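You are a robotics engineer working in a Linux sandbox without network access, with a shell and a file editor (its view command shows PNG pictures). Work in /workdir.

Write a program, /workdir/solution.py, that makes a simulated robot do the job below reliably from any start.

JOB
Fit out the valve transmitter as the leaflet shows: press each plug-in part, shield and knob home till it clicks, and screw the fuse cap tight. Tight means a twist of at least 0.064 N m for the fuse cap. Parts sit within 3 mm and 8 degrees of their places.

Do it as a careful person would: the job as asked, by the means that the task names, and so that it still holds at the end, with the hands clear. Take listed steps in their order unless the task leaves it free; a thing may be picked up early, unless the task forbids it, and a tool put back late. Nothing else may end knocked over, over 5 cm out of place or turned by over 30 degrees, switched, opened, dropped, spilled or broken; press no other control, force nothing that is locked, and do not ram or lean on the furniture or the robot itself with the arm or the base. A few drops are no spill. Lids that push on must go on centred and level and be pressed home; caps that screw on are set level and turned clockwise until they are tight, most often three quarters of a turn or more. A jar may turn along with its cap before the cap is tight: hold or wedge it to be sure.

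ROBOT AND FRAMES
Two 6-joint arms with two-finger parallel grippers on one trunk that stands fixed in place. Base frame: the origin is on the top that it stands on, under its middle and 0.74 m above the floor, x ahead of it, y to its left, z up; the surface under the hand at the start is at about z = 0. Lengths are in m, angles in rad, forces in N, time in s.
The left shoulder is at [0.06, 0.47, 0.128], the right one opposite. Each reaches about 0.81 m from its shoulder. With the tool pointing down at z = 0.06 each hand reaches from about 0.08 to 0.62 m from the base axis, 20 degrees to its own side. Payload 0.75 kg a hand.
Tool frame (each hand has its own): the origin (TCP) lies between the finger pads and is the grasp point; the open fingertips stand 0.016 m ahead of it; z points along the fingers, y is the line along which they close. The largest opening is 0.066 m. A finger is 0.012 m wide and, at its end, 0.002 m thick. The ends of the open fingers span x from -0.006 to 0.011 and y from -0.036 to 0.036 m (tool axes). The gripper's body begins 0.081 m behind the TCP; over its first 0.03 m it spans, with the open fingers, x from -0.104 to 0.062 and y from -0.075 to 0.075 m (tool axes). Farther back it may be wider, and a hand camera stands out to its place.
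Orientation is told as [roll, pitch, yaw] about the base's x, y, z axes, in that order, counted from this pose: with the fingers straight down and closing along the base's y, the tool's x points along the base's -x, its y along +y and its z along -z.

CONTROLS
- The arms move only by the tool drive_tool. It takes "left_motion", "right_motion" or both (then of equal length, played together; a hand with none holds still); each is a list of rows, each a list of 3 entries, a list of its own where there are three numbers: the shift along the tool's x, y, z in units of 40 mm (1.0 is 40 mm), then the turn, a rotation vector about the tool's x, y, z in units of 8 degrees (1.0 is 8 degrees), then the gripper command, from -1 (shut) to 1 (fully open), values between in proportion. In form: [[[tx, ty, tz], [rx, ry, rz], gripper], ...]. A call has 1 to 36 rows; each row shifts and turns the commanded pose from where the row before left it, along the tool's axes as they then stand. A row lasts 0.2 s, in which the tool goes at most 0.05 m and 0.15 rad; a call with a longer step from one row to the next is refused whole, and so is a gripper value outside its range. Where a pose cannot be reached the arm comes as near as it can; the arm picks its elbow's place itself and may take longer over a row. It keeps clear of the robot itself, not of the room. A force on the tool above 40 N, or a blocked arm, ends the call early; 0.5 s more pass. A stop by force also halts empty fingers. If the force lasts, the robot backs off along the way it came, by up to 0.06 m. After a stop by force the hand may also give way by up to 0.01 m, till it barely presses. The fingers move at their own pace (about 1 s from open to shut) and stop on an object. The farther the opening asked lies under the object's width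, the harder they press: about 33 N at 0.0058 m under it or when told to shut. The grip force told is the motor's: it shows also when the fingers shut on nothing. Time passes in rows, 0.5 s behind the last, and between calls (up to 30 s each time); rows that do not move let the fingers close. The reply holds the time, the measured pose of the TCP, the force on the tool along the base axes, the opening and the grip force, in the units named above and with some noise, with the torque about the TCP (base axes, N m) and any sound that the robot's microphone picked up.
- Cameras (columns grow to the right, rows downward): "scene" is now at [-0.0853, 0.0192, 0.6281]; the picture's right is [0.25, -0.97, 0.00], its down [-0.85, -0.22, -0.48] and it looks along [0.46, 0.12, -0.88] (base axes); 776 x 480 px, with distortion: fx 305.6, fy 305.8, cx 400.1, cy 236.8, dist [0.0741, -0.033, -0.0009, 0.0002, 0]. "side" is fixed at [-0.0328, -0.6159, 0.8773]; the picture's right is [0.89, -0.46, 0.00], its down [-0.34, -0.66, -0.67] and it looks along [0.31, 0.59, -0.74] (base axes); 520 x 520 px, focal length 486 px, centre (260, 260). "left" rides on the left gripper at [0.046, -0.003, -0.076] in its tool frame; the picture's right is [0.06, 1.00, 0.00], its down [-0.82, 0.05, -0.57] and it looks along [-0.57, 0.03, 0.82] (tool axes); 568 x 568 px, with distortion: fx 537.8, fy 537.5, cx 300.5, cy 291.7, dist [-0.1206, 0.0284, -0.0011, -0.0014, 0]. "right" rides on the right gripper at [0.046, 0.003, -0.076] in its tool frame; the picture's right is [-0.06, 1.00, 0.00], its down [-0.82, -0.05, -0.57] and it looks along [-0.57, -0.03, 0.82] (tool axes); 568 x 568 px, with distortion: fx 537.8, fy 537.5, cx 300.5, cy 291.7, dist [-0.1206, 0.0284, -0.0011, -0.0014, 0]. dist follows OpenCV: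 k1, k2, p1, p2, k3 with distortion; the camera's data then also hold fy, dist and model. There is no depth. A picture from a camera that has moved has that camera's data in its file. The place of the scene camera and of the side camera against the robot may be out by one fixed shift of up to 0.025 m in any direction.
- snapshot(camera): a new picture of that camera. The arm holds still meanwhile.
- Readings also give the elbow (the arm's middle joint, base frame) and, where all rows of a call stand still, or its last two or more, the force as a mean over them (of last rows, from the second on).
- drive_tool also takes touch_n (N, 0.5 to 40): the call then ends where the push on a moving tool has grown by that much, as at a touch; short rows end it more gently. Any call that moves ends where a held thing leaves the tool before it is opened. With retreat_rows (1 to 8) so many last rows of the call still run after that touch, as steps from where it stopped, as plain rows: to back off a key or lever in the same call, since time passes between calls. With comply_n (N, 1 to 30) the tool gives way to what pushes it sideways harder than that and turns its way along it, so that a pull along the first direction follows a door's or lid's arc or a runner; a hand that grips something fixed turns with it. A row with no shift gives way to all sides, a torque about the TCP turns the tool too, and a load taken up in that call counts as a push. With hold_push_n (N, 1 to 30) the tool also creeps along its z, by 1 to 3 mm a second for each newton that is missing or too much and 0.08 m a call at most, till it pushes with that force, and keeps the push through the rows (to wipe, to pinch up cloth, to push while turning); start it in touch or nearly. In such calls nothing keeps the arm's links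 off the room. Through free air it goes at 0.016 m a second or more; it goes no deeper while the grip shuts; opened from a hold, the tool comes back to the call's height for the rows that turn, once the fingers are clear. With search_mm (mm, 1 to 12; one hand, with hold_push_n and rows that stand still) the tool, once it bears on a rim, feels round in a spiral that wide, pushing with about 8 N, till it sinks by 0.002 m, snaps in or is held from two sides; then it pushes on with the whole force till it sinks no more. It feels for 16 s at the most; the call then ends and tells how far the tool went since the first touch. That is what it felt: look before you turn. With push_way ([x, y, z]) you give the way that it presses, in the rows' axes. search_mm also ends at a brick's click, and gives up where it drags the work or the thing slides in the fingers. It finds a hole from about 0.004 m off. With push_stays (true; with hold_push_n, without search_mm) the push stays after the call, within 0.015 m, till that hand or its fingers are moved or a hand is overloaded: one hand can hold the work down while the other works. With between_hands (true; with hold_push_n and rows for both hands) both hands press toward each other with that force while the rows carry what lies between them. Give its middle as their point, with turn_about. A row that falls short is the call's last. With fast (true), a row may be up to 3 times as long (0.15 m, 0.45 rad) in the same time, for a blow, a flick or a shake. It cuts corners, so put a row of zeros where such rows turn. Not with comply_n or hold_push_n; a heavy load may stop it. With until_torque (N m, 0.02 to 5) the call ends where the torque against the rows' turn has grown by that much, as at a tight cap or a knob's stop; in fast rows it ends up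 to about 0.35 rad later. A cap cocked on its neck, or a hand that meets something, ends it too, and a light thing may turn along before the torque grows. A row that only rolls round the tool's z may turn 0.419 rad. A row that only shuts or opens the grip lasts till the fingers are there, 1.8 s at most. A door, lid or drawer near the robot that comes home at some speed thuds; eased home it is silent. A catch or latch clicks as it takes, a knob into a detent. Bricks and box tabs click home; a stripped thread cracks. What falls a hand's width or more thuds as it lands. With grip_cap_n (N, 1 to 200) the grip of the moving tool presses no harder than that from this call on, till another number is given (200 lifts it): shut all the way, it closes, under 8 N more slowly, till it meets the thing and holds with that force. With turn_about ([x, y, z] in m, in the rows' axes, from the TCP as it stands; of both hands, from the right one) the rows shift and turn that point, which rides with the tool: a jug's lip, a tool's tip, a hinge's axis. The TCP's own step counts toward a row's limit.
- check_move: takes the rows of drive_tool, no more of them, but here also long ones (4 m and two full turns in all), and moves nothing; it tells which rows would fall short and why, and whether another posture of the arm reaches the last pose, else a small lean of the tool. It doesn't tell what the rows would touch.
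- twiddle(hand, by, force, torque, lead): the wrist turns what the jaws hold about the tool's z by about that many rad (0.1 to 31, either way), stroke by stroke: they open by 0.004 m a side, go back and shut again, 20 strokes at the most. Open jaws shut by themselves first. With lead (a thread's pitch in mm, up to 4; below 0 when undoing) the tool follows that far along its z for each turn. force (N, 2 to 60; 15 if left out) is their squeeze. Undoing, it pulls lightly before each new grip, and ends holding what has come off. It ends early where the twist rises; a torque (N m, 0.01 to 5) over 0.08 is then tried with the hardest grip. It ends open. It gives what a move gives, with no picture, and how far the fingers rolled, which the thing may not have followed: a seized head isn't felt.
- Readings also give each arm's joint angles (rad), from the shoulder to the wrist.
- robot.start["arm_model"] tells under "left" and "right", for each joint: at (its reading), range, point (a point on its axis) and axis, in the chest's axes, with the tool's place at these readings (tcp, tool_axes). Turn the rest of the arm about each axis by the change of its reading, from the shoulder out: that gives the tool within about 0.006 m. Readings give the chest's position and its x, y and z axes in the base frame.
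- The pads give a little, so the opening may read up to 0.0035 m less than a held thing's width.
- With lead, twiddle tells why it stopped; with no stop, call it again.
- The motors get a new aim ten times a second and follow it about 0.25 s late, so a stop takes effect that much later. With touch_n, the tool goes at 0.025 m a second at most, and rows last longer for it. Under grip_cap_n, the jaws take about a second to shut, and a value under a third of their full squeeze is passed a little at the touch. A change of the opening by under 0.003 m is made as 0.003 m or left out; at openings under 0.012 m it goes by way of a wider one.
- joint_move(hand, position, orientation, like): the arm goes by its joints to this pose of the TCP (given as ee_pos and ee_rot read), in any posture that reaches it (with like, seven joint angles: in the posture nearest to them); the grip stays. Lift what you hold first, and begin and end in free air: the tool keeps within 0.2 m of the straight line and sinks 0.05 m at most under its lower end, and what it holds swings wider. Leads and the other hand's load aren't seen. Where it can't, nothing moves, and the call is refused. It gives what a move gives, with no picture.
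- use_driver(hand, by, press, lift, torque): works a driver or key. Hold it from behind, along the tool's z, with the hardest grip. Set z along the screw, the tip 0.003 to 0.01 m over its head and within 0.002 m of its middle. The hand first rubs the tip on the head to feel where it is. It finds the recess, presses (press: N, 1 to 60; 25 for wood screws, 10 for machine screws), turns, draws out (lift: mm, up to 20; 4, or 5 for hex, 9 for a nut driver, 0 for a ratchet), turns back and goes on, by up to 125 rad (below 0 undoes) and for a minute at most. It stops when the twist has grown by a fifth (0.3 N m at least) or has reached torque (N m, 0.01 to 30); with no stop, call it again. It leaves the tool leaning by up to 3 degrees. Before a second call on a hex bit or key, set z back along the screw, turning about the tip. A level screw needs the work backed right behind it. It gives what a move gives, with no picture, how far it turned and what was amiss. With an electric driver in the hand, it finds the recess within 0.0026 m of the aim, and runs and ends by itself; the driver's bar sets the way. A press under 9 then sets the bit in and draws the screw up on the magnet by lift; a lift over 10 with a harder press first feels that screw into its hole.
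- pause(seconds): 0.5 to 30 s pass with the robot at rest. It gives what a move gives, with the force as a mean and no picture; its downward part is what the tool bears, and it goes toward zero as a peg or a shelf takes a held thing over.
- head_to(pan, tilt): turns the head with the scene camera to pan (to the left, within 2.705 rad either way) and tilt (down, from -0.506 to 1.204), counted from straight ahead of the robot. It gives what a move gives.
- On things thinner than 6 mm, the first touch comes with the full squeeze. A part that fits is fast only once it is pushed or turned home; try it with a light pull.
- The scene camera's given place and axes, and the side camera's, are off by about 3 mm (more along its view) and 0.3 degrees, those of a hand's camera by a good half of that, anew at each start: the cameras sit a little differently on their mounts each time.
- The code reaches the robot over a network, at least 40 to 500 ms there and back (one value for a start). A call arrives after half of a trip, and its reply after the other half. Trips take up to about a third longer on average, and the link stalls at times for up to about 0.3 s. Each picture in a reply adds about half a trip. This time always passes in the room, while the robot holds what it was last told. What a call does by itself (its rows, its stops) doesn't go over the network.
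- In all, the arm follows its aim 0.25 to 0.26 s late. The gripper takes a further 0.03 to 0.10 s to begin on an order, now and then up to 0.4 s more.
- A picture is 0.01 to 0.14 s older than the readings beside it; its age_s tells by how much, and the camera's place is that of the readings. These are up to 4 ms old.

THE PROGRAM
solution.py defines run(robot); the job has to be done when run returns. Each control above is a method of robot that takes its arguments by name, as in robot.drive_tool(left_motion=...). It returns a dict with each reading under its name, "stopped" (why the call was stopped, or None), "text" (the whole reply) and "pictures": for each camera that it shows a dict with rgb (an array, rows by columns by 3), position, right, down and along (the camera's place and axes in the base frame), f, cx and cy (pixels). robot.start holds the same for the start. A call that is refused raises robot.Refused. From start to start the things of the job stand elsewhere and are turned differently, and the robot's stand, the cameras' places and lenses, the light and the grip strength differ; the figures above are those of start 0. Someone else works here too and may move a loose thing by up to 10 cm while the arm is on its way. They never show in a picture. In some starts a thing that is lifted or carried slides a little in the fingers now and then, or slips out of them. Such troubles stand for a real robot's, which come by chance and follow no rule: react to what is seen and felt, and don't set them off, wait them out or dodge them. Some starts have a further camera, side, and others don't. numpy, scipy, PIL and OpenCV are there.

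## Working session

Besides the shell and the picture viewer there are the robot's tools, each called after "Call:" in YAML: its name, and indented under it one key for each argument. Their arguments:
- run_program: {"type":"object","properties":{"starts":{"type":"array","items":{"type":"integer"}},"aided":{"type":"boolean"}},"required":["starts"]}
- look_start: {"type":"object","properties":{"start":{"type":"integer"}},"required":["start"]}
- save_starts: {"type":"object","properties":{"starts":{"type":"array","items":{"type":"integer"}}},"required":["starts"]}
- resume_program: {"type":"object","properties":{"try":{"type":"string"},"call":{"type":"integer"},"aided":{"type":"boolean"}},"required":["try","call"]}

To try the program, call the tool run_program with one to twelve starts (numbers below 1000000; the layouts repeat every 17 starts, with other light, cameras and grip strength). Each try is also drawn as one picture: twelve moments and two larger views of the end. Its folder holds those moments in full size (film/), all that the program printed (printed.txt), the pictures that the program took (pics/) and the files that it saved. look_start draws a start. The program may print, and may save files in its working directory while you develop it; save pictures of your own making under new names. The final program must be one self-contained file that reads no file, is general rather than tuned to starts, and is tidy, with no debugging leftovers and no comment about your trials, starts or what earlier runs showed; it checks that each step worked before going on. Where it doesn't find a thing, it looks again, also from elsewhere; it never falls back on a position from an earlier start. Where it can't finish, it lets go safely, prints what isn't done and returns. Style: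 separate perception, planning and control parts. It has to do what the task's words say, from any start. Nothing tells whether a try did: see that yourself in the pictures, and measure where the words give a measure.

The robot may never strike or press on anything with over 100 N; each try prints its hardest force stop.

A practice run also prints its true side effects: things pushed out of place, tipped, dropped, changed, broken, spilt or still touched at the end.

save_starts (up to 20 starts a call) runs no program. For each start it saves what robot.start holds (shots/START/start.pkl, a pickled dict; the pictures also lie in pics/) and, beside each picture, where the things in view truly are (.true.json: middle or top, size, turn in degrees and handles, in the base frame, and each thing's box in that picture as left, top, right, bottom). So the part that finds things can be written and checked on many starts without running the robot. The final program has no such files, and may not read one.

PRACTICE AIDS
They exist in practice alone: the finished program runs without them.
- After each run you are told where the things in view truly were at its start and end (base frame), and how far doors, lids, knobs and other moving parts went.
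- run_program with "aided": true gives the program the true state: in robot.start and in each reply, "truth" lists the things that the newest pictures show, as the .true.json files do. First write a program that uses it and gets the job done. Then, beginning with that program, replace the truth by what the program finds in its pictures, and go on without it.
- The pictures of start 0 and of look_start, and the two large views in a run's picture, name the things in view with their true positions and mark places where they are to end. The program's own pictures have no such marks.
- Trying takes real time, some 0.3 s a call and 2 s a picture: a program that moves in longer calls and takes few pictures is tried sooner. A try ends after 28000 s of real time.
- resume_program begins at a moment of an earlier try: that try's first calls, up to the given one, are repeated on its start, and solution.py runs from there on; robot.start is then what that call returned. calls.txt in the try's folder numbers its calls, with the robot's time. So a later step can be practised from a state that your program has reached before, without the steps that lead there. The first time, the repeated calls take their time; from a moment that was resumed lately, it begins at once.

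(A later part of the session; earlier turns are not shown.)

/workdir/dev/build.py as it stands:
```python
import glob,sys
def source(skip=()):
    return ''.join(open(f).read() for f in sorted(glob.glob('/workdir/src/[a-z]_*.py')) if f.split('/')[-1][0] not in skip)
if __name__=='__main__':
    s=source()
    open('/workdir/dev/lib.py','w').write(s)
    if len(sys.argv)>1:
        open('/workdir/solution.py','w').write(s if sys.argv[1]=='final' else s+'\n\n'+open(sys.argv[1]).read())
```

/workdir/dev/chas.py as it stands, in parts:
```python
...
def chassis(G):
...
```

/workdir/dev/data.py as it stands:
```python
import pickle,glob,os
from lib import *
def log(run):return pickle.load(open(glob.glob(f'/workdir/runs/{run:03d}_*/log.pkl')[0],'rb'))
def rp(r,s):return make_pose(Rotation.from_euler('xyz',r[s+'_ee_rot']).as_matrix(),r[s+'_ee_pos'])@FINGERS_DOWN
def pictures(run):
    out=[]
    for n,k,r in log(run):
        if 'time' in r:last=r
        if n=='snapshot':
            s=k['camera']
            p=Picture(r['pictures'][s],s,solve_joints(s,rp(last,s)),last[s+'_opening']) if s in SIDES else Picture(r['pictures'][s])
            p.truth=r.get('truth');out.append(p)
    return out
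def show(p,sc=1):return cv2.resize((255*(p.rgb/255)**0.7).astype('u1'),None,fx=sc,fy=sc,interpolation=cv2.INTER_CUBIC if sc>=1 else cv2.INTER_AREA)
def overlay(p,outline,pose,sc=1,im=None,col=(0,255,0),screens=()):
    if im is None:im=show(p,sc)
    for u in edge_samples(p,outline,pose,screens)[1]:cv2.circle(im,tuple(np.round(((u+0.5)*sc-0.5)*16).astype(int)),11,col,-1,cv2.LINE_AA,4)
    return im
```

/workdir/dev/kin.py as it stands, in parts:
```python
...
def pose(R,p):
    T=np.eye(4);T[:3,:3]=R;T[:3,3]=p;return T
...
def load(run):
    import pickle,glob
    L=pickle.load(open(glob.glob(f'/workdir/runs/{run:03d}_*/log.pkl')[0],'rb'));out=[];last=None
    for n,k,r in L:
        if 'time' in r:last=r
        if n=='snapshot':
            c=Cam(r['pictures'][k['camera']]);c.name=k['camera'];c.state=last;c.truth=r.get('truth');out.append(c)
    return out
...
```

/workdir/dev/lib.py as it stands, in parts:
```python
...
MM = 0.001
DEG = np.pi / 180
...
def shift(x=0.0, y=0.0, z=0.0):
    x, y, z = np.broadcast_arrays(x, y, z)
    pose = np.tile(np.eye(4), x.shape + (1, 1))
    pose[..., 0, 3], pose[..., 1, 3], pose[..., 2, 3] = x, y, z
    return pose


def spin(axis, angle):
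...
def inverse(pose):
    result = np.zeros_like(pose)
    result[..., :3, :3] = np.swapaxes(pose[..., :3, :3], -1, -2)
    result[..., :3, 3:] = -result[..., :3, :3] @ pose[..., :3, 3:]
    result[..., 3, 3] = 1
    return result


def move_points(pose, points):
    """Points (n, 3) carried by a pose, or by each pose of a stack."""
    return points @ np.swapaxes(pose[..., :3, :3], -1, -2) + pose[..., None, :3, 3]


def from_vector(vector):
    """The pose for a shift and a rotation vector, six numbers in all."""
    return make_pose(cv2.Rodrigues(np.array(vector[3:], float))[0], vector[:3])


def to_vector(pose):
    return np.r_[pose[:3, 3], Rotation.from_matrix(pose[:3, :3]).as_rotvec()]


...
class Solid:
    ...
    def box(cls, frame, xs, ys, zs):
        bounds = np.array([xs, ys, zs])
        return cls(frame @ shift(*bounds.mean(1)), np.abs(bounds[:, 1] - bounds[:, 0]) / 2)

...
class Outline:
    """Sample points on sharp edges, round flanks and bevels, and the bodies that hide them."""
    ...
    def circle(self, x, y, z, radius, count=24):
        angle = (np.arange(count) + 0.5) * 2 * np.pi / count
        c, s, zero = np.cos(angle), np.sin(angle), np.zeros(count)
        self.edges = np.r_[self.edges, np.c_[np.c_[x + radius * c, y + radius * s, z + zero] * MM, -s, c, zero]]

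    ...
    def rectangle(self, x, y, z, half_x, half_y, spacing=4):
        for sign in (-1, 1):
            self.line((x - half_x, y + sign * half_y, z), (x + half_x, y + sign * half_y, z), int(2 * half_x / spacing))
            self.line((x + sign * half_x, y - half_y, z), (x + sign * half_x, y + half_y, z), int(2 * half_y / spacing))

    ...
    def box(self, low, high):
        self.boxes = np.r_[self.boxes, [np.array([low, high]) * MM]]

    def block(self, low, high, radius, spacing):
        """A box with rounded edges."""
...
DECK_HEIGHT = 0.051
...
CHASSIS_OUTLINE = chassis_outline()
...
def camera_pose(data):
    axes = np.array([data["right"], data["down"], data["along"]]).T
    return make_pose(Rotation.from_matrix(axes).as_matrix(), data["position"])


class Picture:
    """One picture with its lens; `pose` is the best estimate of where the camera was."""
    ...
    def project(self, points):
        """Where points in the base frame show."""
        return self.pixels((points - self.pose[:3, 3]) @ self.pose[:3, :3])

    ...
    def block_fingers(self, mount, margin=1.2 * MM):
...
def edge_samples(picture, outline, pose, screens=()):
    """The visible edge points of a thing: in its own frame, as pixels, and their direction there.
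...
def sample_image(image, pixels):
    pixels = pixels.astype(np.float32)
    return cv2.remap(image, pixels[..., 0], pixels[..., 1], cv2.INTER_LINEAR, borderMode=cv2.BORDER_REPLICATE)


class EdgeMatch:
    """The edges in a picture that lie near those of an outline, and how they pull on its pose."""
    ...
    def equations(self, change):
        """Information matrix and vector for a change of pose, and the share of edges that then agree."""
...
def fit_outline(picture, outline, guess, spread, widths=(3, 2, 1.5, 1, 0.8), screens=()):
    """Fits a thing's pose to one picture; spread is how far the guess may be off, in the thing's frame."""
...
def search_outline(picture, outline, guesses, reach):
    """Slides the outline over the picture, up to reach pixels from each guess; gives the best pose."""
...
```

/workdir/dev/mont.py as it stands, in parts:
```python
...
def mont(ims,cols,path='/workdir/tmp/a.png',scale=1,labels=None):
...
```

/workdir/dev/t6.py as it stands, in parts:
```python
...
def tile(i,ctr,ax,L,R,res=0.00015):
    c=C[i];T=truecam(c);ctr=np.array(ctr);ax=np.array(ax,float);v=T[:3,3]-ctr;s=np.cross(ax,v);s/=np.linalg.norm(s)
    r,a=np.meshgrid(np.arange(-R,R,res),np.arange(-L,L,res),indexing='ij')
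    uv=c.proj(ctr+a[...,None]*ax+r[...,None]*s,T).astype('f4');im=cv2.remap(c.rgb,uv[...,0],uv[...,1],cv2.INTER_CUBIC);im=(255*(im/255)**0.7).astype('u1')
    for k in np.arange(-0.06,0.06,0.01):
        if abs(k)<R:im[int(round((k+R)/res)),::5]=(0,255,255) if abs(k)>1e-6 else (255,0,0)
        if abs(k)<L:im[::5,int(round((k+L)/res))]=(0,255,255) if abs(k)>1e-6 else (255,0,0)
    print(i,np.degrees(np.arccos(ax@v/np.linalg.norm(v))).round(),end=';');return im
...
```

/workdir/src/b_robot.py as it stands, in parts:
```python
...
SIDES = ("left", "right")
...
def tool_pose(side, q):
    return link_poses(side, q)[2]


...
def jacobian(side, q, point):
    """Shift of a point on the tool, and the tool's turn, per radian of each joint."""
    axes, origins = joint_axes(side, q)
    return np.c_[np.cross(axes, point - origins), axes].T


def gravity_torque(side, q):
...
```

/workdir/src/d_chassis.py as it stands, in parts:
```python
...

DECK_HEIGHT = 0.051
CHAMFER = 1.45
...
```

View /workdir/tmp/a.png

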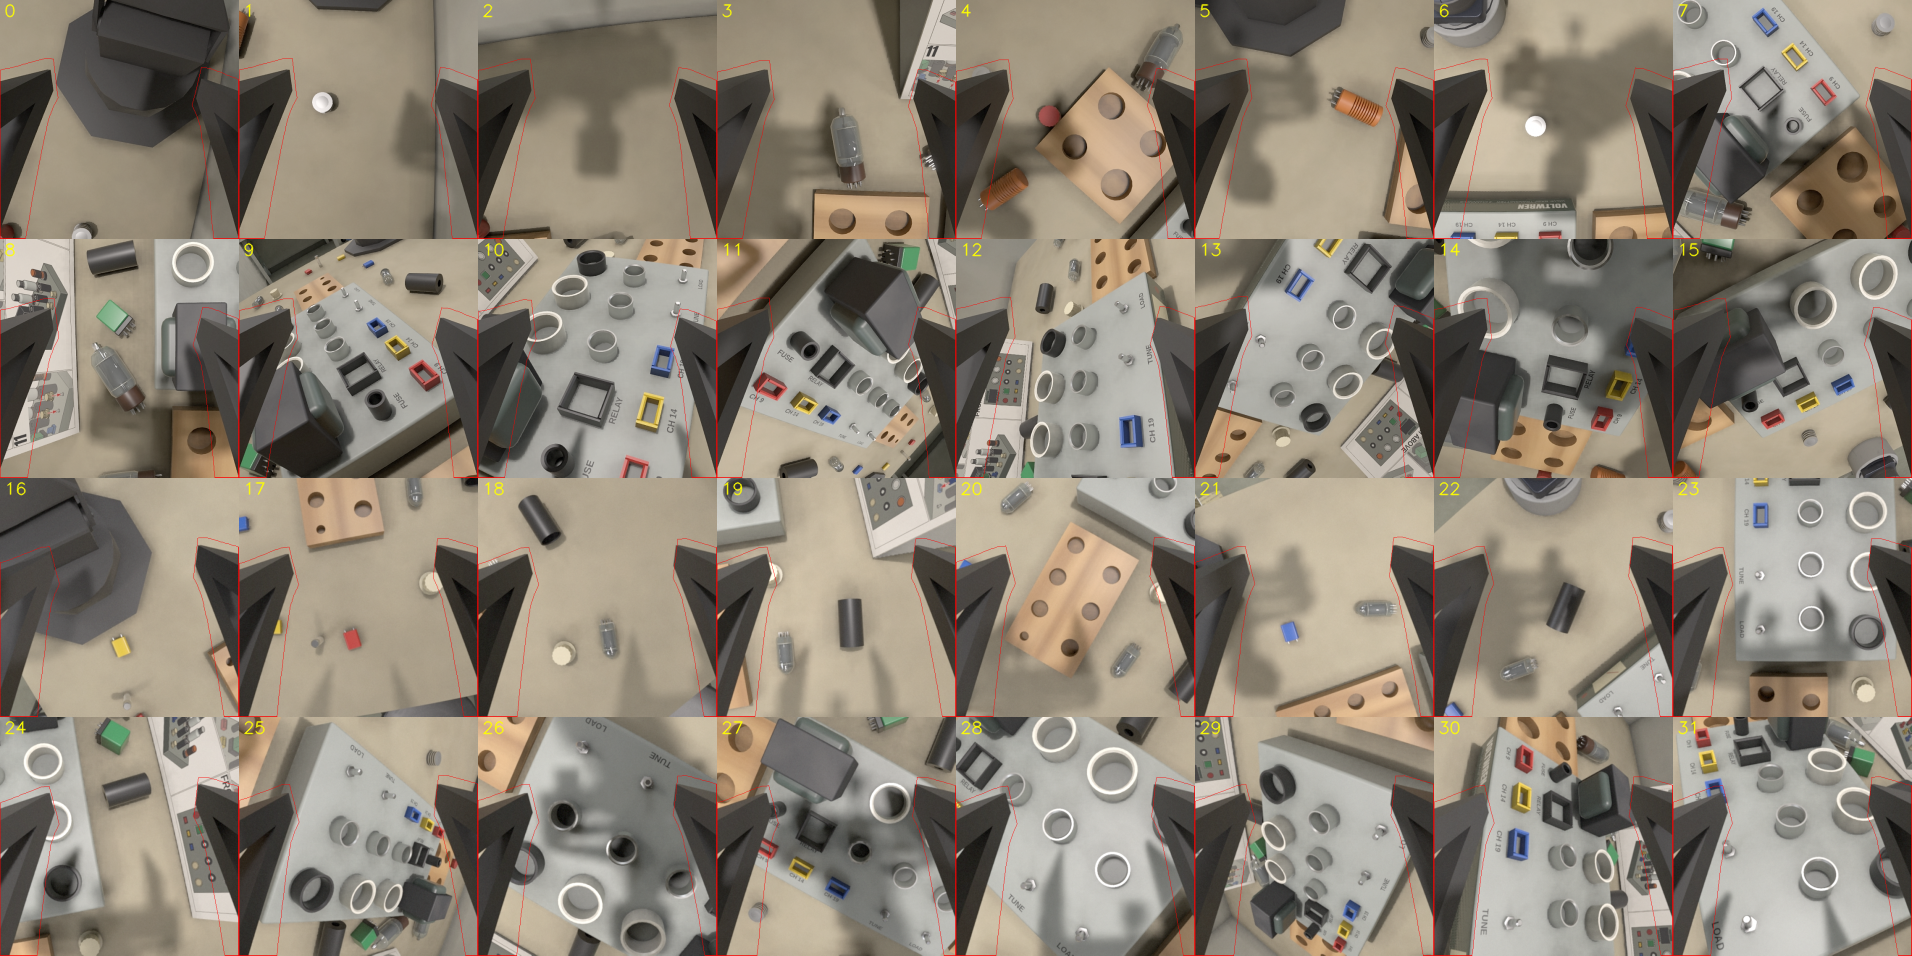

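```bash
cd /workdir/src; cat > h_calibration.py <<'E'


# ======================================================================
# Perception: where the hands and their cameras really are
# ======================================================================

OFFSET_SPREAD = np.array([0.01, 0.01, 0.01, 0.04, 0.04, 0.04])
MOUNT_SPREAD = np.array([0.0015] * 3 + [0.004] * 3)
CHASSIS_SPREAD = np.array([0.03, 0.03, 0.0005, 0.05])
READING_SPREAD = np.array([0.0003] * 3 + [0.0013] * 3)


def adjoint(pose):
    """Carries a small motion, shift then turn, from a pose's own frame into the outer one."""
    axes = pose[:3, :3]
    return np.block([[axes, np.cross(pose[:3, 3], axes.T).T], [np.zeros((3, 3)), axes]])


class Calibration:
    """Joint offsets, camera mounts and the chassis pose that best explain the views of the chassis."""

    def __init__(self, mounts, chassis):
        self.given_mounts, self.first_chassis = mounts, chassis
        self.spread = np.r_[CHASSIS_SPREAD, np.tile(np.r_[OFFSET_SPREAD, MOUNT_SPREAD], 2)]
        self.sightings = []
        self.adopt(np.zeros(len(self.spread)))

    def adopt(self, numbers):
        self.numbers = numbers
        self.chassis = self.first_chassis @ shift(*numbers[:3]) @ spin(Z, numbers[3])
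        arms = dict(zip(SIDES, numbers[4:].reshape(2, 12)))
        self.offsets = {side: arms[side][:6] for side in SIDES}
        self.mounts = {side: self.given_mounts[side] @ from_vector(arms[side][6:]) for side in SIDES}

    def camera(self, side, read_q):
        return tool_pose(side, read_q + self.offsets[side]) @ self.mounts[side]

    def place(self, picture):
        picture.pose = self.camera(picture.side, picture.read_q)
        picture.block_fingers(self.mounts[picture.side])

    def misfits(self, numbers):
        self.adopt(numbers)
        rows = []
        for side in SIDES:
            own = [sighting for sighting in self.sightings if sighting[0] == side]
            if own:
                read_q, unview, whitener = (np.array(column) for column in list(zip(*own))[1:])
                error = inverse(self.camera(side, read_q)) @ self.chassis @ unview
                vectors = np.c_[error[:, :3, 3], Rotation.from_matrix(error[:, :3, :3]).as_rotvec()]
                rows.append((whitener @ vectors[..., None]).ravel())
        return np.concatenate(rows + [numbers / self.spread])

    def sight(self, picture, fit):
        """Keeps a fit of the chassis if it is sound."""
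        if fit.count < 120 or fit.agreement < 0.55:
            return
        view = inverse(picture.pose) @ fit.pose
        carry = adjoint(view)
        scatter = carry @ np.linalg.inv(fit.information + np.eye(6)) @ carry.T + np.diag(READING_SPREAD ** 2)
        whitener = np.linalg.inv(np.linalg.cholesky(scatter))
        self.sightings.append((picture.side, picture.read_q, inverse(view), whitener))

    def solve(self):
        for loss, scale in (("soft_l1", 3), ("cauchy", 3)):
            self.adopt(least_squares(self.misfits, self.numbers, x_scale=self.spread, loss=loss, f_scale=scale).x)

    def learn(self, pictures):
        """Calibrates from scratch; gives, for each arm, how many views agree with the result."""
        for rough in (True, False):
            self.sightings = []
            for picture in pictures:
                self.place(picture)
                guess = self.chassis
                if len(edge_samples(picture, CHASSIS_OUTLINE, guess)[0]) < (300 if rough else 120):
                    continue
                if rough:
                    changes = shift(z=np.array([-0.012, 0, 0.012]))[:, None] @ spin(Z, np.linspace(-0.08, 0.08, 5))
                    guesses = picture.pose @ changes.reshape(-1, 4, 4) @ inverse(picture.pose) @ guess
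                    guess = search_outline(picture, CHASSIS_OUTLINE, guesses, 110)
                widths = (4, 3, 2, 1.5, 1, 0.8) if rough else (2, 1.5, 1, 0.8, 0.7)
                self.sight(picture, fit_outline(picture, CHASSIS_OUTLINE, guess, [0.01] * 3 + [0.05] * 3, widths))
            self.solve()
        for picture in pictures:
            self.place(picture)
        sides = sorted((sighting[0] for sighting in self.sightings), key=SIDES.index)
        errors = np.linalg.norm(self.misfits(self.numbers)[:6 * len(sides)].reshape(-1, 6), axis=1)
        return {side: sum(s == side and error < 7 for s, error in zip(sides, errors)) for side in SIDES}


def find_chassis(picture):
    """The chassis in a picture of the head's camera, as a pose level on the table; None if it is not seen."""
    guesses = [shift(0.33, 0.015, DECK_HEIGHT + rise) @ spin(Z, turn)
               for rise in (-0.03, 0, 0.03) for turn in np.linspace(-0.2, 0.2, 9)]
    guess = search_outline(picture, CHASSIS_OUTLINE, guesses, 90)
    fit = fit_outline(picture, CHASSIS_OUTLINE, guess, [0.02] * 6)
    if fit.agreement < 0.55:
        return None
    return shift(fit.pose[X, 3], fit.pose[Y, 3], DECK_HEIGHT) @ spin(Z, np.arctan2(fit.pose[Y, X], fit.pose[X, X]))
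E
mv g_arm.py r_arm.py; mv e_paths.py m_paths.py; cd ../dev; python build.py; cat >> data.py <<'E'
def calibrated(run):
    L=log(run);P=pictures(run);st=L[0][2]
    cal=Calibration({s:inverse(rp(st,s))@camera_pose(st['pictures'][s]) for s in SIDES},find_chassis(P[0]))
    cal.n=cal.learn([p for p in P if p.side]);return cal,P
E
export OMP_NUM_THREADS=1 OPENBLAS_NUM_THREADS=1; python - <<'E'
from data import *
from mont import *
import time
np.set_printoptions(precision=1,suppress=True,linewidth=200)
t=time.time();cal,P=calibrated(12);print(time.time()-t,cal.n,len(cal.sightings),to_vector(cal.chassis)*1e3);print(cal.numbers[4:].reshape(4,6)*1e3)
print(np.linalg.norm(cal.misfits(cal.numbers)[:6*len(cal.sightings)].reshape(-1,6),axis=1))
pickle.dump((cal,P),open('/workdir/tmp/c12.pkl','wb'))
def ortho(p,xs,ys,z,res=0.0004):
    x,y=np.meshgrid(np.arange(xs[1],xs[0],-res),np.arange(ys[1],ys[0],-res),indexing='ij')
    im=sample_image(show(p),p.project(move_points(cal.chassis,np.stack([x,y,0*x+z],-1))))
    for k in range(-50,50):
        v=k*0.02
        if xs[0]<v<xs[1]:i=int(round((xs[1]-v)/res));im[i,::4]=(0,255,255);cv2.putText(im,str(k*20),(40,i),0,0.35,(255,255,255))
        if ys[0]<v<ys[1]:i=int(round((ys[1]-v)/res));im[::4,i]=(0,255,255);cv2.putText(im,str(k*20),(i,12),0,0.35,(255,255,255))
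    return im
mont([ortho(P[5],(-.101,.101),(.141,.341),-.026),ortho(P[8],(-.101,.101),(.141,.341),-.026),ortho(P[21],(-.101,.101),(-.381,-.151),-.033)],3)
E
```

```text
9.587055921554565 {'left': np.int64(8), 'right': np.int64(8)} 18 [342.4  -9.6  49.7   0.    0.    1.9]
[[-14.1   4.6  -7.9  42.2  38.1 -50.8]
 [ -0.4  -1.8   2.   -5.1   2.    1. ]
 [ -0.6  -0.5   8.5   4.6  17.8   9.4]
 [  0.6   0.3  -1.6  -2.1   0.9   0.5]]
[3.3 3.9 2.6 3.  3.3 1.9 7.5 5.2 2.7 1.7 8.3 3.4 3.1 5.2 2.2 2.1 2.5 2.2]
```

View /workdir/tmp/a.png

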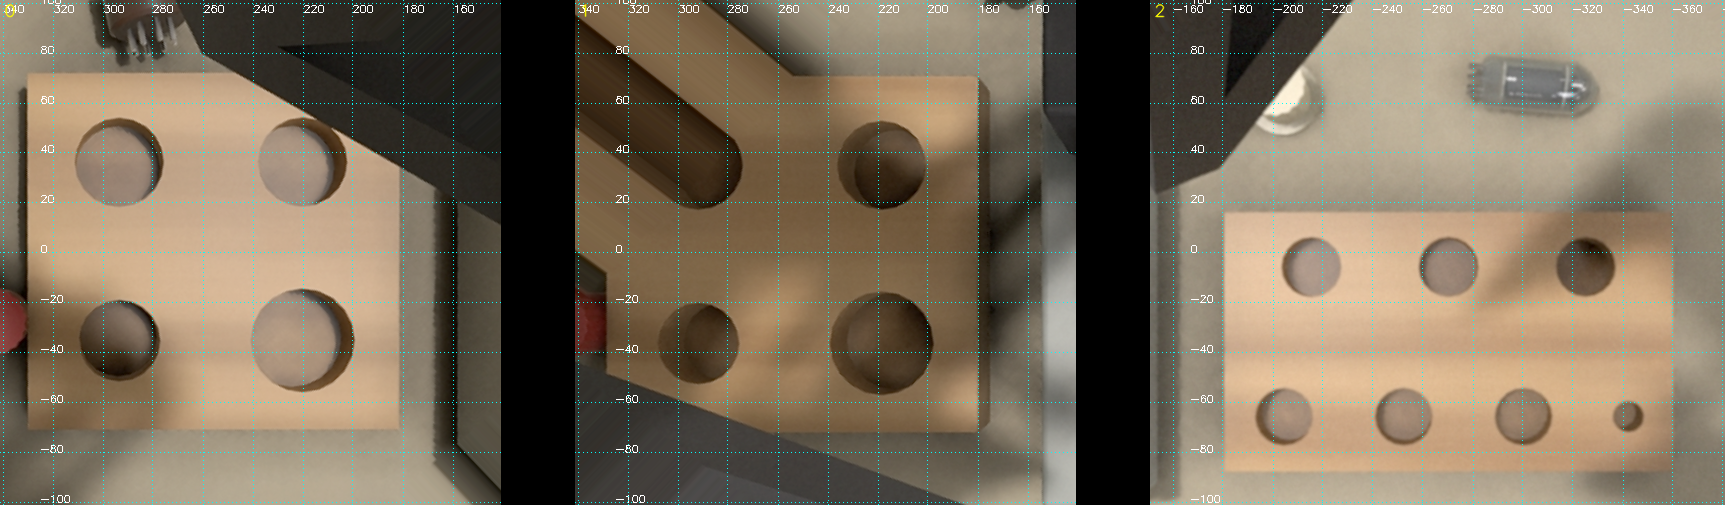

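```bash
cd /workdir/dev; export OMP_NUM_THREADS=1 OPENBLAS_NUM_THREADS=1; cat > t8.py <<'E'
from data import *
np.set_printoptions(precision=1,suppress=True,linewidth=200)
cal,P=pickle.load(open('/workdir/tmp/c12.pkl','rb'))
if not os.path.exists('/workdir/tmp/s1.pkl'):
    cal.sightings=[];ext=[]
    for run in(12,5):
        Ps=[p for p in pictures(run) if p.side];prev={}
        for p in Ps:
            cal.place(p);n=len(cal.sightings)
            if len(edge_samples(p,CHASSIS_OUTLINE,cal.chassis)[0])>150:
                cal.sight(p,fit_outline(p,CHASSIS_OUTLINE,cal.chassis,[.01]*3+[.05]*3,(4,3,2,1.5,1,.8,.7)))
            if len(cal.sightings)>n:ext.append((run,np.sign(p.read_q-prev.get(p.side,p.read_q))))
            prev[p.side]=p.read_q
    pickle.dump((cal.sightings,ext),open('/workdir/tmp/s1.pkl','wb'))
S,ext=pickle.load(open('/workdir/tmp/s1.pkl','rb'))
G=np.array([gravity_torque(s[0],s[1]) for s in S]);Dr=np.array([e[1] for e in ext]);run=np.array([e[0] for e in ext])
Q=np.array([s[1] for s in S]);U=np.array([s[2] for s in S]);Wh=np.array([s[3] for s in S]);side=np.array([SIDES.index(s[0]) for s in S])
F={'comp':G,'play':np.tanh(G/0.02),'dir':Dr,'sin':np.sin(Q),'cos':np.cos(Q),'run':(run==12)[:,None]*np.ones(6),'sin2':np.sin(2*Q),'cos2':np.cos(2*Q)}
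def res(x,names,raw=False):
    W=shift(*(x[:3]+[.343,-.009,.05]))@spin(Z,x[3]);out=np.zeros((len(S),6));n=12+6*len(names)
    for k,s in enumerate(SIDES):
        p=x[4+k*n:4+(k+1)*n];m=side==k;dq=p[:6]+sum(F[a][m]*p[12+6*i:18+6*i] for i,a in enumerate(names))
        E=inverse(tool_pose(s,Q[m]+dq)@cal.given_mounts[s]@from_vector(p[6:12]))@W@U[m]
        out[m]=np.c_[E[:,:3,3],Rotation.from_matrix(E[:,:3,:3]).as_rotvec()]
    return out if raw else (Wh@out[...,None])[...,0]
for names in([],['comp'],['play'],['dir'],['sin','cos'],['run'],['comp','play'],['comp','play','sin','cos']):
    pr=np.r_[[.03]*4,np.tile(np.r_[OFFSET_SPREAD,MOUNT_SPREAD,[.005]*6*len(names)],2)]
    s=least_squares(lambda x:np.r_[res(x,names).ravel(),x/pr],np.zeros(len(pr)),loss='soft_l1',f_scale=2,x_scale=pr)
    r=res(s.x,names,True);print(names,'cost',round(s.cost),'mad',1.48*np.median(np.abs(r),0)*1e3,'W',s.x[:4]*1e3)
    if names in([],['comp','play'],['dir'],['sin','cos']):
        for a in s.x[4:].reshape(2,-1):print('   ',*(a.reshape(-1,6)*1e3))
E
python t8.py
```

```text
[] cost 297 mad [0.5 0.5 0.4 2.1 2.1 1.1] W [-0.9  0.6 -0.6  3.6]
    [-12.7   2.7  -4.8  40.9  37.5 -49.6] [ 0.  -1.8  1.6 -3.9  0.9  0.1]
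    [ 1.9  2.1  6.2  3.3 18.4 11.1] [ 0.7  0.4 -1.4 -1.9  0.8  0.5]
['comp'] cost 283 mad [0.4 0.5 0.3 2.1 2.  1.2] W [-0.7  0.6 -0.6  3.5]
['play'] cost 295 mad [0.5 0.5 0.4 2.1 2.1 1.2] W [-1.   0.6 -0.6  3.6]
['dir'] cost 287 mad [0.4 0.6 0.3 2.2 2.2 1. ] W [-0.7  0.5 -0.7  3.3]
    [-12.1   3.5  -5.5  40.6  37.4 -48.9] [ 0.1 -1.8  1.6 -3.9  1.2  0.3] [-0.  -0.5 -0.1 -0.2 -0.1  0.4]
    [ 1.5  2.4  5.8  3.3 18.6 10.9] [ 0.7  0.4 -1.3 -1.9  0.8  0.4] [-0.   0.   0.4 -0.1  0.2 -0.1]
['sin', 'cos'] cost 272 mad [0.4 0.5 0.3 2.1 2.1 1.2] W [-0.7  0.6 -0.5  3.4]
    [-12.1   3.6  -1.8  41.7  38.5 -48.5] [ 0.  -1.9  1.6 -3.5  1.1  0.3] [-0.8 -1.9 -4.5 -2.7 -0.5  0.1] [-0.8  0.  -0.9 -1.3  0.1 -0.5]
    [-1.8  5.   3.3  4.  19.6 10.7] [ 0.7  0.5 -1.5 -2.3  0.8  0.5] [ 2.6 -0.2  1.6  0.8  0.3  0.8] [ 2.2 -1.9 -1.1 -0.7 -2.   0.1]
['run'] cost 266 mad [0.4 0.5 0.3 2.  1.9 1.2] W [-0.9  0.4 -0.7  2.9]
['comp', 'play'] cost 282 mad [0.4 0.5 0.3 2.2 2.  1.2] W [-0.8  0.6 -0.6  3.6]
    [-12.2   4.2   1.7  40.7  38.2 -49.1] [-0.  -1.9  1.7 -3.8  1.1  0.2] [-0.  -0.3 -2.1  3.9  0.9  0.6] [-0.   1.   0.4 -0.   0.1 -0.8]
    [ 1.6  2.7  1.2  3.4 18.3 10.9] [ 0.7  0.5 -1.6 -1.9  0.7  0.4] [-0.  -0.1  1.1 -2.2  0.8 -0.1] [-0.   0.7  0.3  0.  -0.4 -0.5]
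['comp', 'play', 'sin', 'cos'] cost 267 mad [0.4 0.5 0.3 2.1 2.  1.1] W [-0.7  0.5 -0.5  3.2]
```

```bash
cd /workdir/dev; export OMP_NUM_THREADS=1 OPENBLAS_NUM_THREADS=1; sed -i 's/^DECK_HEIGHT = 0.051/DECK_HEIGHT = 0.05/' ../src/d_chassis.py; python build.py; cat >> data.py <<'E'
def tune(build,G,views,widths=(4,4,3,3,2,2,1.5,1.5,1,1,1),spread=(4e-4,)*3+(1.5e-3,)*3,step=0.01,pw=0.02):
    """views: (picture,pose) ; build(G)->(outline,extra pose). numeric fit of G with per-view camera slack"""
    G=dict(G);keys=list(G)
    for w in widths:
        O,E=build(G);Od=[build({**G,k:G[k]+step}) for k in keys];A=np.eye(len(keys))*pw;b=np.zeros(len(keys));ag=[]
        for p,W in views:
            m=EdgeMatch(p,O,W@E,w)
            if m.count<10:continue
            pts,px,t=edge_samples(p,O,W@E);n=np.c_[-t[:,1],t[:,0]];J=[]
            for O2,E2 in Od:
                p2=edge_samples(p,O2,W@E2)[1];d=np.linalg.norm(px[:,None]-p2,axis=2);i=d.argmin(1)
                J.append(np.where(d.min(1)<0.2,((p2[i]-px)*n).sum(1)/step,0))
            Jc=m.jacobian@adjoint(inverse(inverse(p.pose)@W@E));m.jacobian=np.c_[np.array(J).T,Jc];k=len(keys);x=np.zeros(k+6)
            Pi=np.diag(np.r_[np.zeros(k),np.array(spread)**-2.])
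            for _ in range(3):
                M,v,a=m.equations(x);M=M+Pi;x[k:]=np.linalg.solve(M[k:,k:],v[k:])
            K=M[:k,k:]@np.linalg.inv(M[k:,k:]);A+=M[:k,:k]-K@M[k:,:k];b+=v[:k]-K@v[k:];ag.append(a)
        for k,x in zip(keys,np.linalg.solve(A,b)):G[k]+=x
    return {k:round(float(v),2) for k,v in G.items()},np.mean(ag)
E
cat > t9.py <<'E'
from data import *
from mont import *
cal,P=calibrated(12);P=P[1:];P5=[p for p in pictures(5)+pictures(6) if p.side]
for p in P5:cal.place(p)
pickle.dump((cal,P,P5),open('/workdir/tmp/c12.pkl','wb'))
def rack(G):
    g=type('g',(),G);o=Outline();x,y=(g.x0+g.x1)/2,(g.y0+g.y1)/2
    for z in(g.z0,g.z):o.rectangle(x,y,z,(g.x1-g.x0)/2,(g.y1-g.y0)/2,7.3)
    o.box((g.x0,g.y0,g.z0),(g.x1,g.y1,g.z))
    for i in range(7):
        if f'r{i}' in G:o.circle(G[f'a{i}'],G[f'b{i}'],g.z,G[f'r{i}'])
    return o,np.eye(4)
Ls=[(dict(x0=-71.5,x1=71.5,y0=180,y1=330,z=-26,z0=-50),[(36,219.5,17.5),(36,293,17.5),(-36,219.5,20.5),(-36,293,16)]),(dict(x0=-87.5,x1=16,y0=-359.5,y1=-180.5,z=-33,z0=-50),[(-6,y,11.7) for y in(-215,-270,-325)]+[(-66,y,11.2) for y in(-204,-252,-300)]+[(-66,-342,6)])]
ims=[]
for G,H in Ls:
    for i,(a,b,r) in enumerate(H):G.update({f'a{i}':a,f'b{i}':b,f'r{i}':r})
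    V=[(p,cal.chassis) for p in P+P5 if len(edge_samples(p,rack(G)[0],cal.chassis)[0])>90][:24]
    G,a=tune(rack,G,V);print(len(V),G,a);ims+=[overlay(p,rack(G)[0],W,0.7) for p,W in V[1:4]]
S=Picture(log(12)[0][2]['pictures']['side']);S0=pictures(12)[0]
ims+=[show(S0,0.8),show(P[3],.7),show(P[8],.7),show(P[19],.7)]
mont(ims[:6],3);mont([show(S0,1.3),show(P[3]),show(P[8]),show(P[19])][0:4],2,'/workdir/tmp/b.png')
E
python t9.py
```

```text
24 {'x0': -71.57, 'x1': 72.36, 'y0': 180.38, 'y1': 330.31, 'z': -28.52, 'z0': -49.39, 'a0': 36.34, 'b0': 219.31, 'r0': 17.72, 'a1': 36.32, 'b1': 293.33, 'r1': 17.68, 'a2': -35.67, 'b2': 219.21, 'r2': 20.67, 'a3': -35.68, 'b3': 293.28, 'r3': 16.18} 0.7675783533625449
13 {'x0': -87.08, 'x1': 16.78, 'y0': -359.37, 'y1': -179.48, 'z': -33.2, 'z0': -49.84, 'a0': -5.14, 'b0': -214.57, 'r0': 11.68, 'a1': -5.12, 'b1': -269.75, 'r1': 11.65, 'a2': -5.22, 'b2': -324.61, 'r2': 11.54, 'a3': -65.11, 'b3': -203.55, 'r3': 11.25, 'a4': -65.09, 'b4': -251.61, 'r4': 11.2, 'a5': -65.11, 'b5': -299.64, 'r5': 11.11, 'a6': -65.2, 'b6': -341.61, 'r6': 5.77} 0.7905338848370413
```

View /workdir/tmp/b.png

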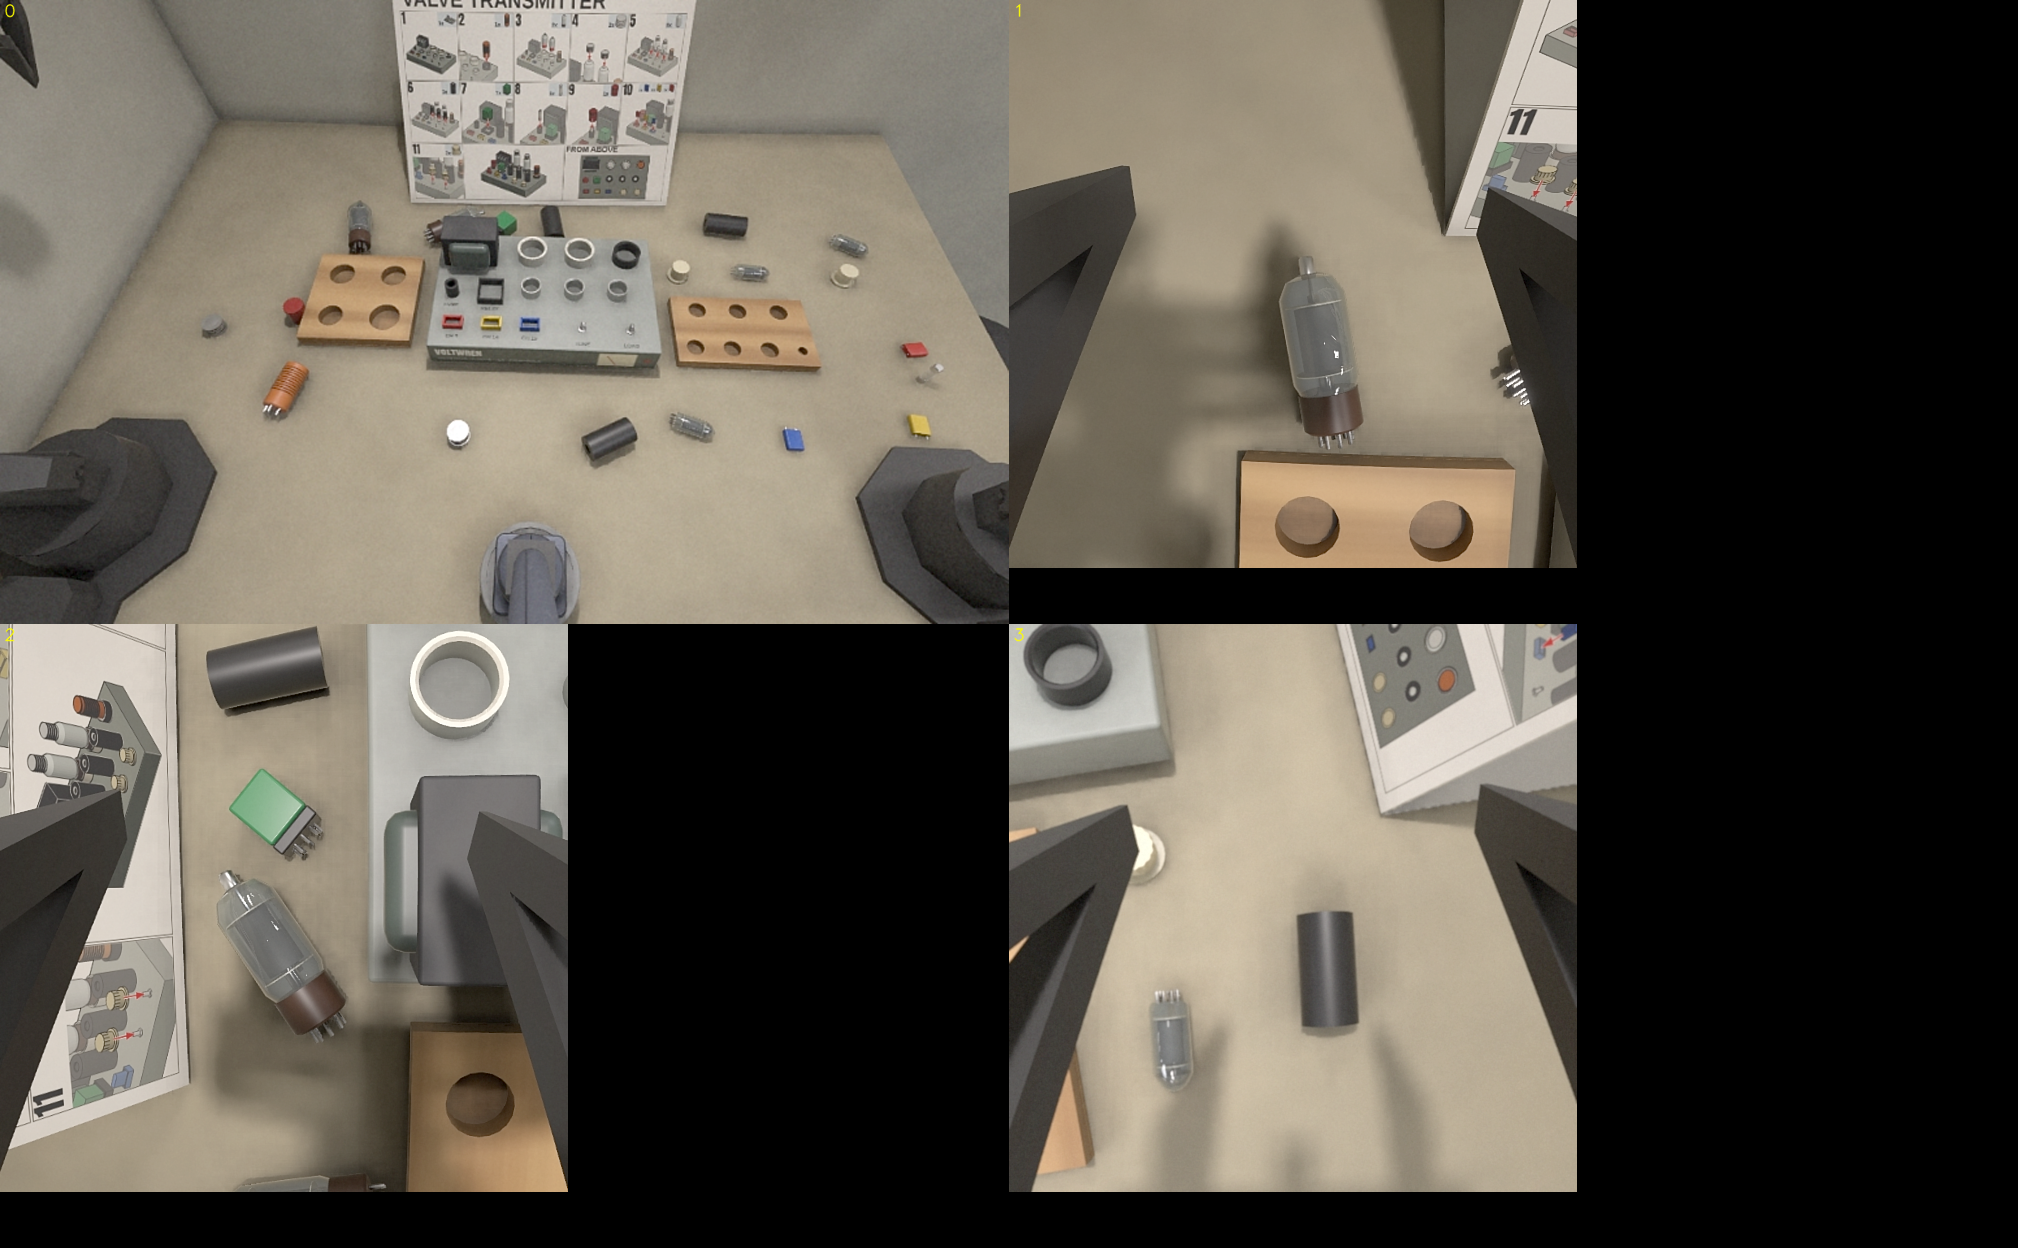

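```bash
cd /workdir/dev; export OMP_NUM_THREADS=1 OPENBLAS_NUM_THREADS=1; cat > t10.py <<'E'
from data import *
from mont import *
from kin import Cam
cal,P,P5=pickle.load(open('/workdir/tmp/c12.pkl','rb'))
def anchor(p):
    f=fit_outline(p,CHASSIS_OUTLINE,search_outline(p,CHASSIS_OUTLINE,[shift(z=z)@cal.chassis for z in(-.02,0,.02)],40),[.02]*3+[.006]*3);p.pose=cal.chassis@inverse(f.pose)@p.pose;print(f.agreement);return p
S0=anchor(pictures(12)[0]);S=anchor(pictures(8)[-2])
def ray(p,u):
    n=cv2.undistortPoints(np.array([[u]],float),p.lens,p.distortion)[0,0];T=inverse(cal.chassis)@p.pose;return T[:3,3],T[:3,:3]@np.r_[n,1]
def plane(p,u,z=-.05):o,d=ray(p,u);return (o+d*(z-o[2])/d[2])*1e3
print(plane(S0,(410/1.3,203/1.3)),plane(S0,(667/1.3,205/1.3)),plane(P[3],(1446-1009,236)),plane(P[8],(189,1084-624)),plane(P[19],(1383-1009,814-624)))
def leaf(G):
    g=type('g',(),G);o=Outline();o.rectangle(g.L/2,0,0,g.L/2,g.W/2,9.1)
    return o,shift(g.x*MM,g.y*MM,-.05+g.z*MM)@spin(Z,g.yaw/300)@spin(Y,-g.a/300)
G=dict(x=186,y=8,z=2,yaw=0,a=70*DEG*300,W=395,L=310)
V=[(p,cal.chassis) for p in [S0,S]+P+P5 if len(edge_samples(p,leaf(G)[0],cal.chassis@leaf(G)[1])[0])>15]
ims=[overlay(p,leaf(G)[0],W@leaf(G)[1],1) for p,W in V[:2]]
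mont(ims,2)
E
python t10.py
```

```text
0.815019647557863
0.8129054426657417
[200.31882009 222.24806155 -50.        ] [ 211.41408201 -203.1838139   -50.        ] [200.31630641 219.08644288 -50.        ] [201.09366366 223.09097    -50.        ] [ 209.64514786 -199.44063095  -50.        ]
```

View /workdir/tmp/a.png

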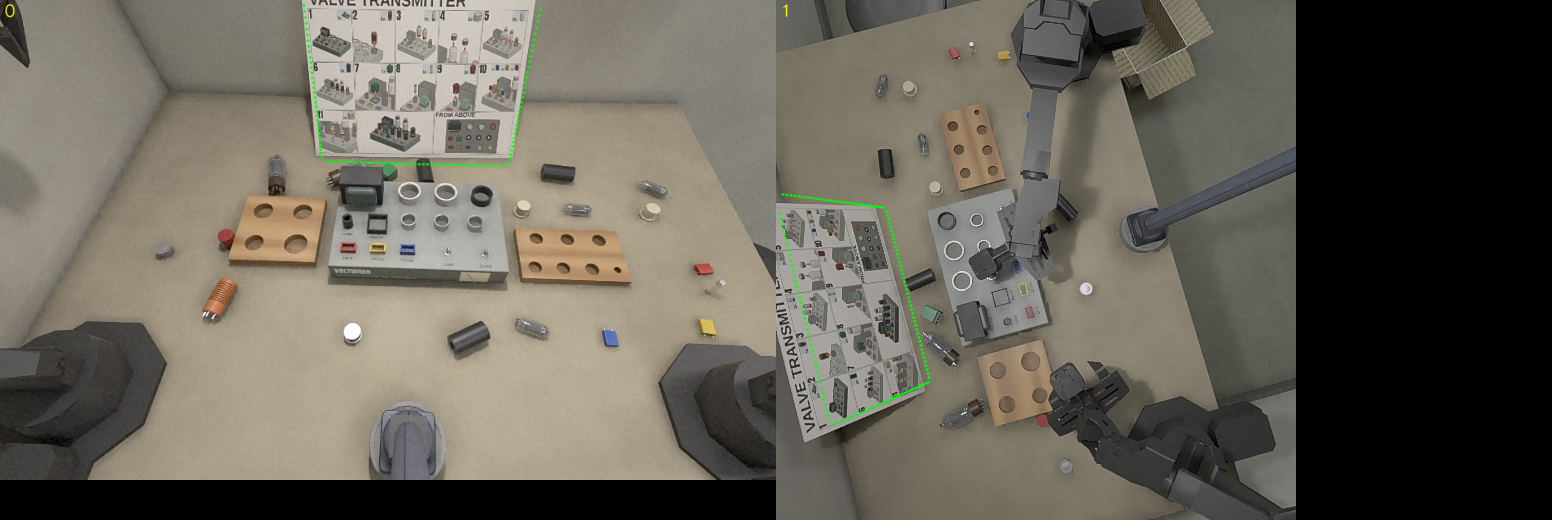

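```bash
cd /workdir/dev; export OMP_NUM_THREADS=1 OPENBLAS_NUM_THREADS=1; python - <<'E'
s=open('t10.py').read();s=s[:s.index('G=dict(x=186')]+'''
o,d=ray(S,(804-776,441));t=(0.218-o[1])/d[1];c=(o+t*d)*1e3;print('top corner',c)
G=dict(x=204,y=10,z=2,yaw=0.022*300,a=np.arctan2(c[2]+50,c[0]-199)*300,W=420,L=np.hypot(c[2]+50,c[0]-199))
V=[(p,cal.chassis) for p in [S0,S]+P+P5 if len(edge_samples(p,leaf(G)[0],cal.chassis@leaf(G)[1])[0])>15][:16]
G,a=tune(leaf,G,V,widths=(5,4,3,3,2,2,1.5,1.5));print(G,a,G['a']/300/DEG)
ims=[overlay(p,leaf(G)[0],W@leaf(G)[1],.7) for p,W in V[:6]]
mont(ims,3)
'''
open('t10.py','w').write(s)
E
python t10.py
```

```text
0.815019647557863
0.8129054426657417
[200.31882009 222.24806155 -50.        ] [ 211.41408201 -203.1838139   -50.        ] [200.31630641 219.08644288 -50.        ] [201.09366366 223.09097    -50.        ] [ 209.64514786 -199.44063095  -50.        ]
top corner [339.14976644 218.         241.2992702 ]
{'x': 203.26, 'y': 10.85, 'z': 5.78, 'yaw': 5.83, 'a': 310.57, 'W': 420.59, 'L': 299.72} 0.8824314757901494 59.31450081125992
```

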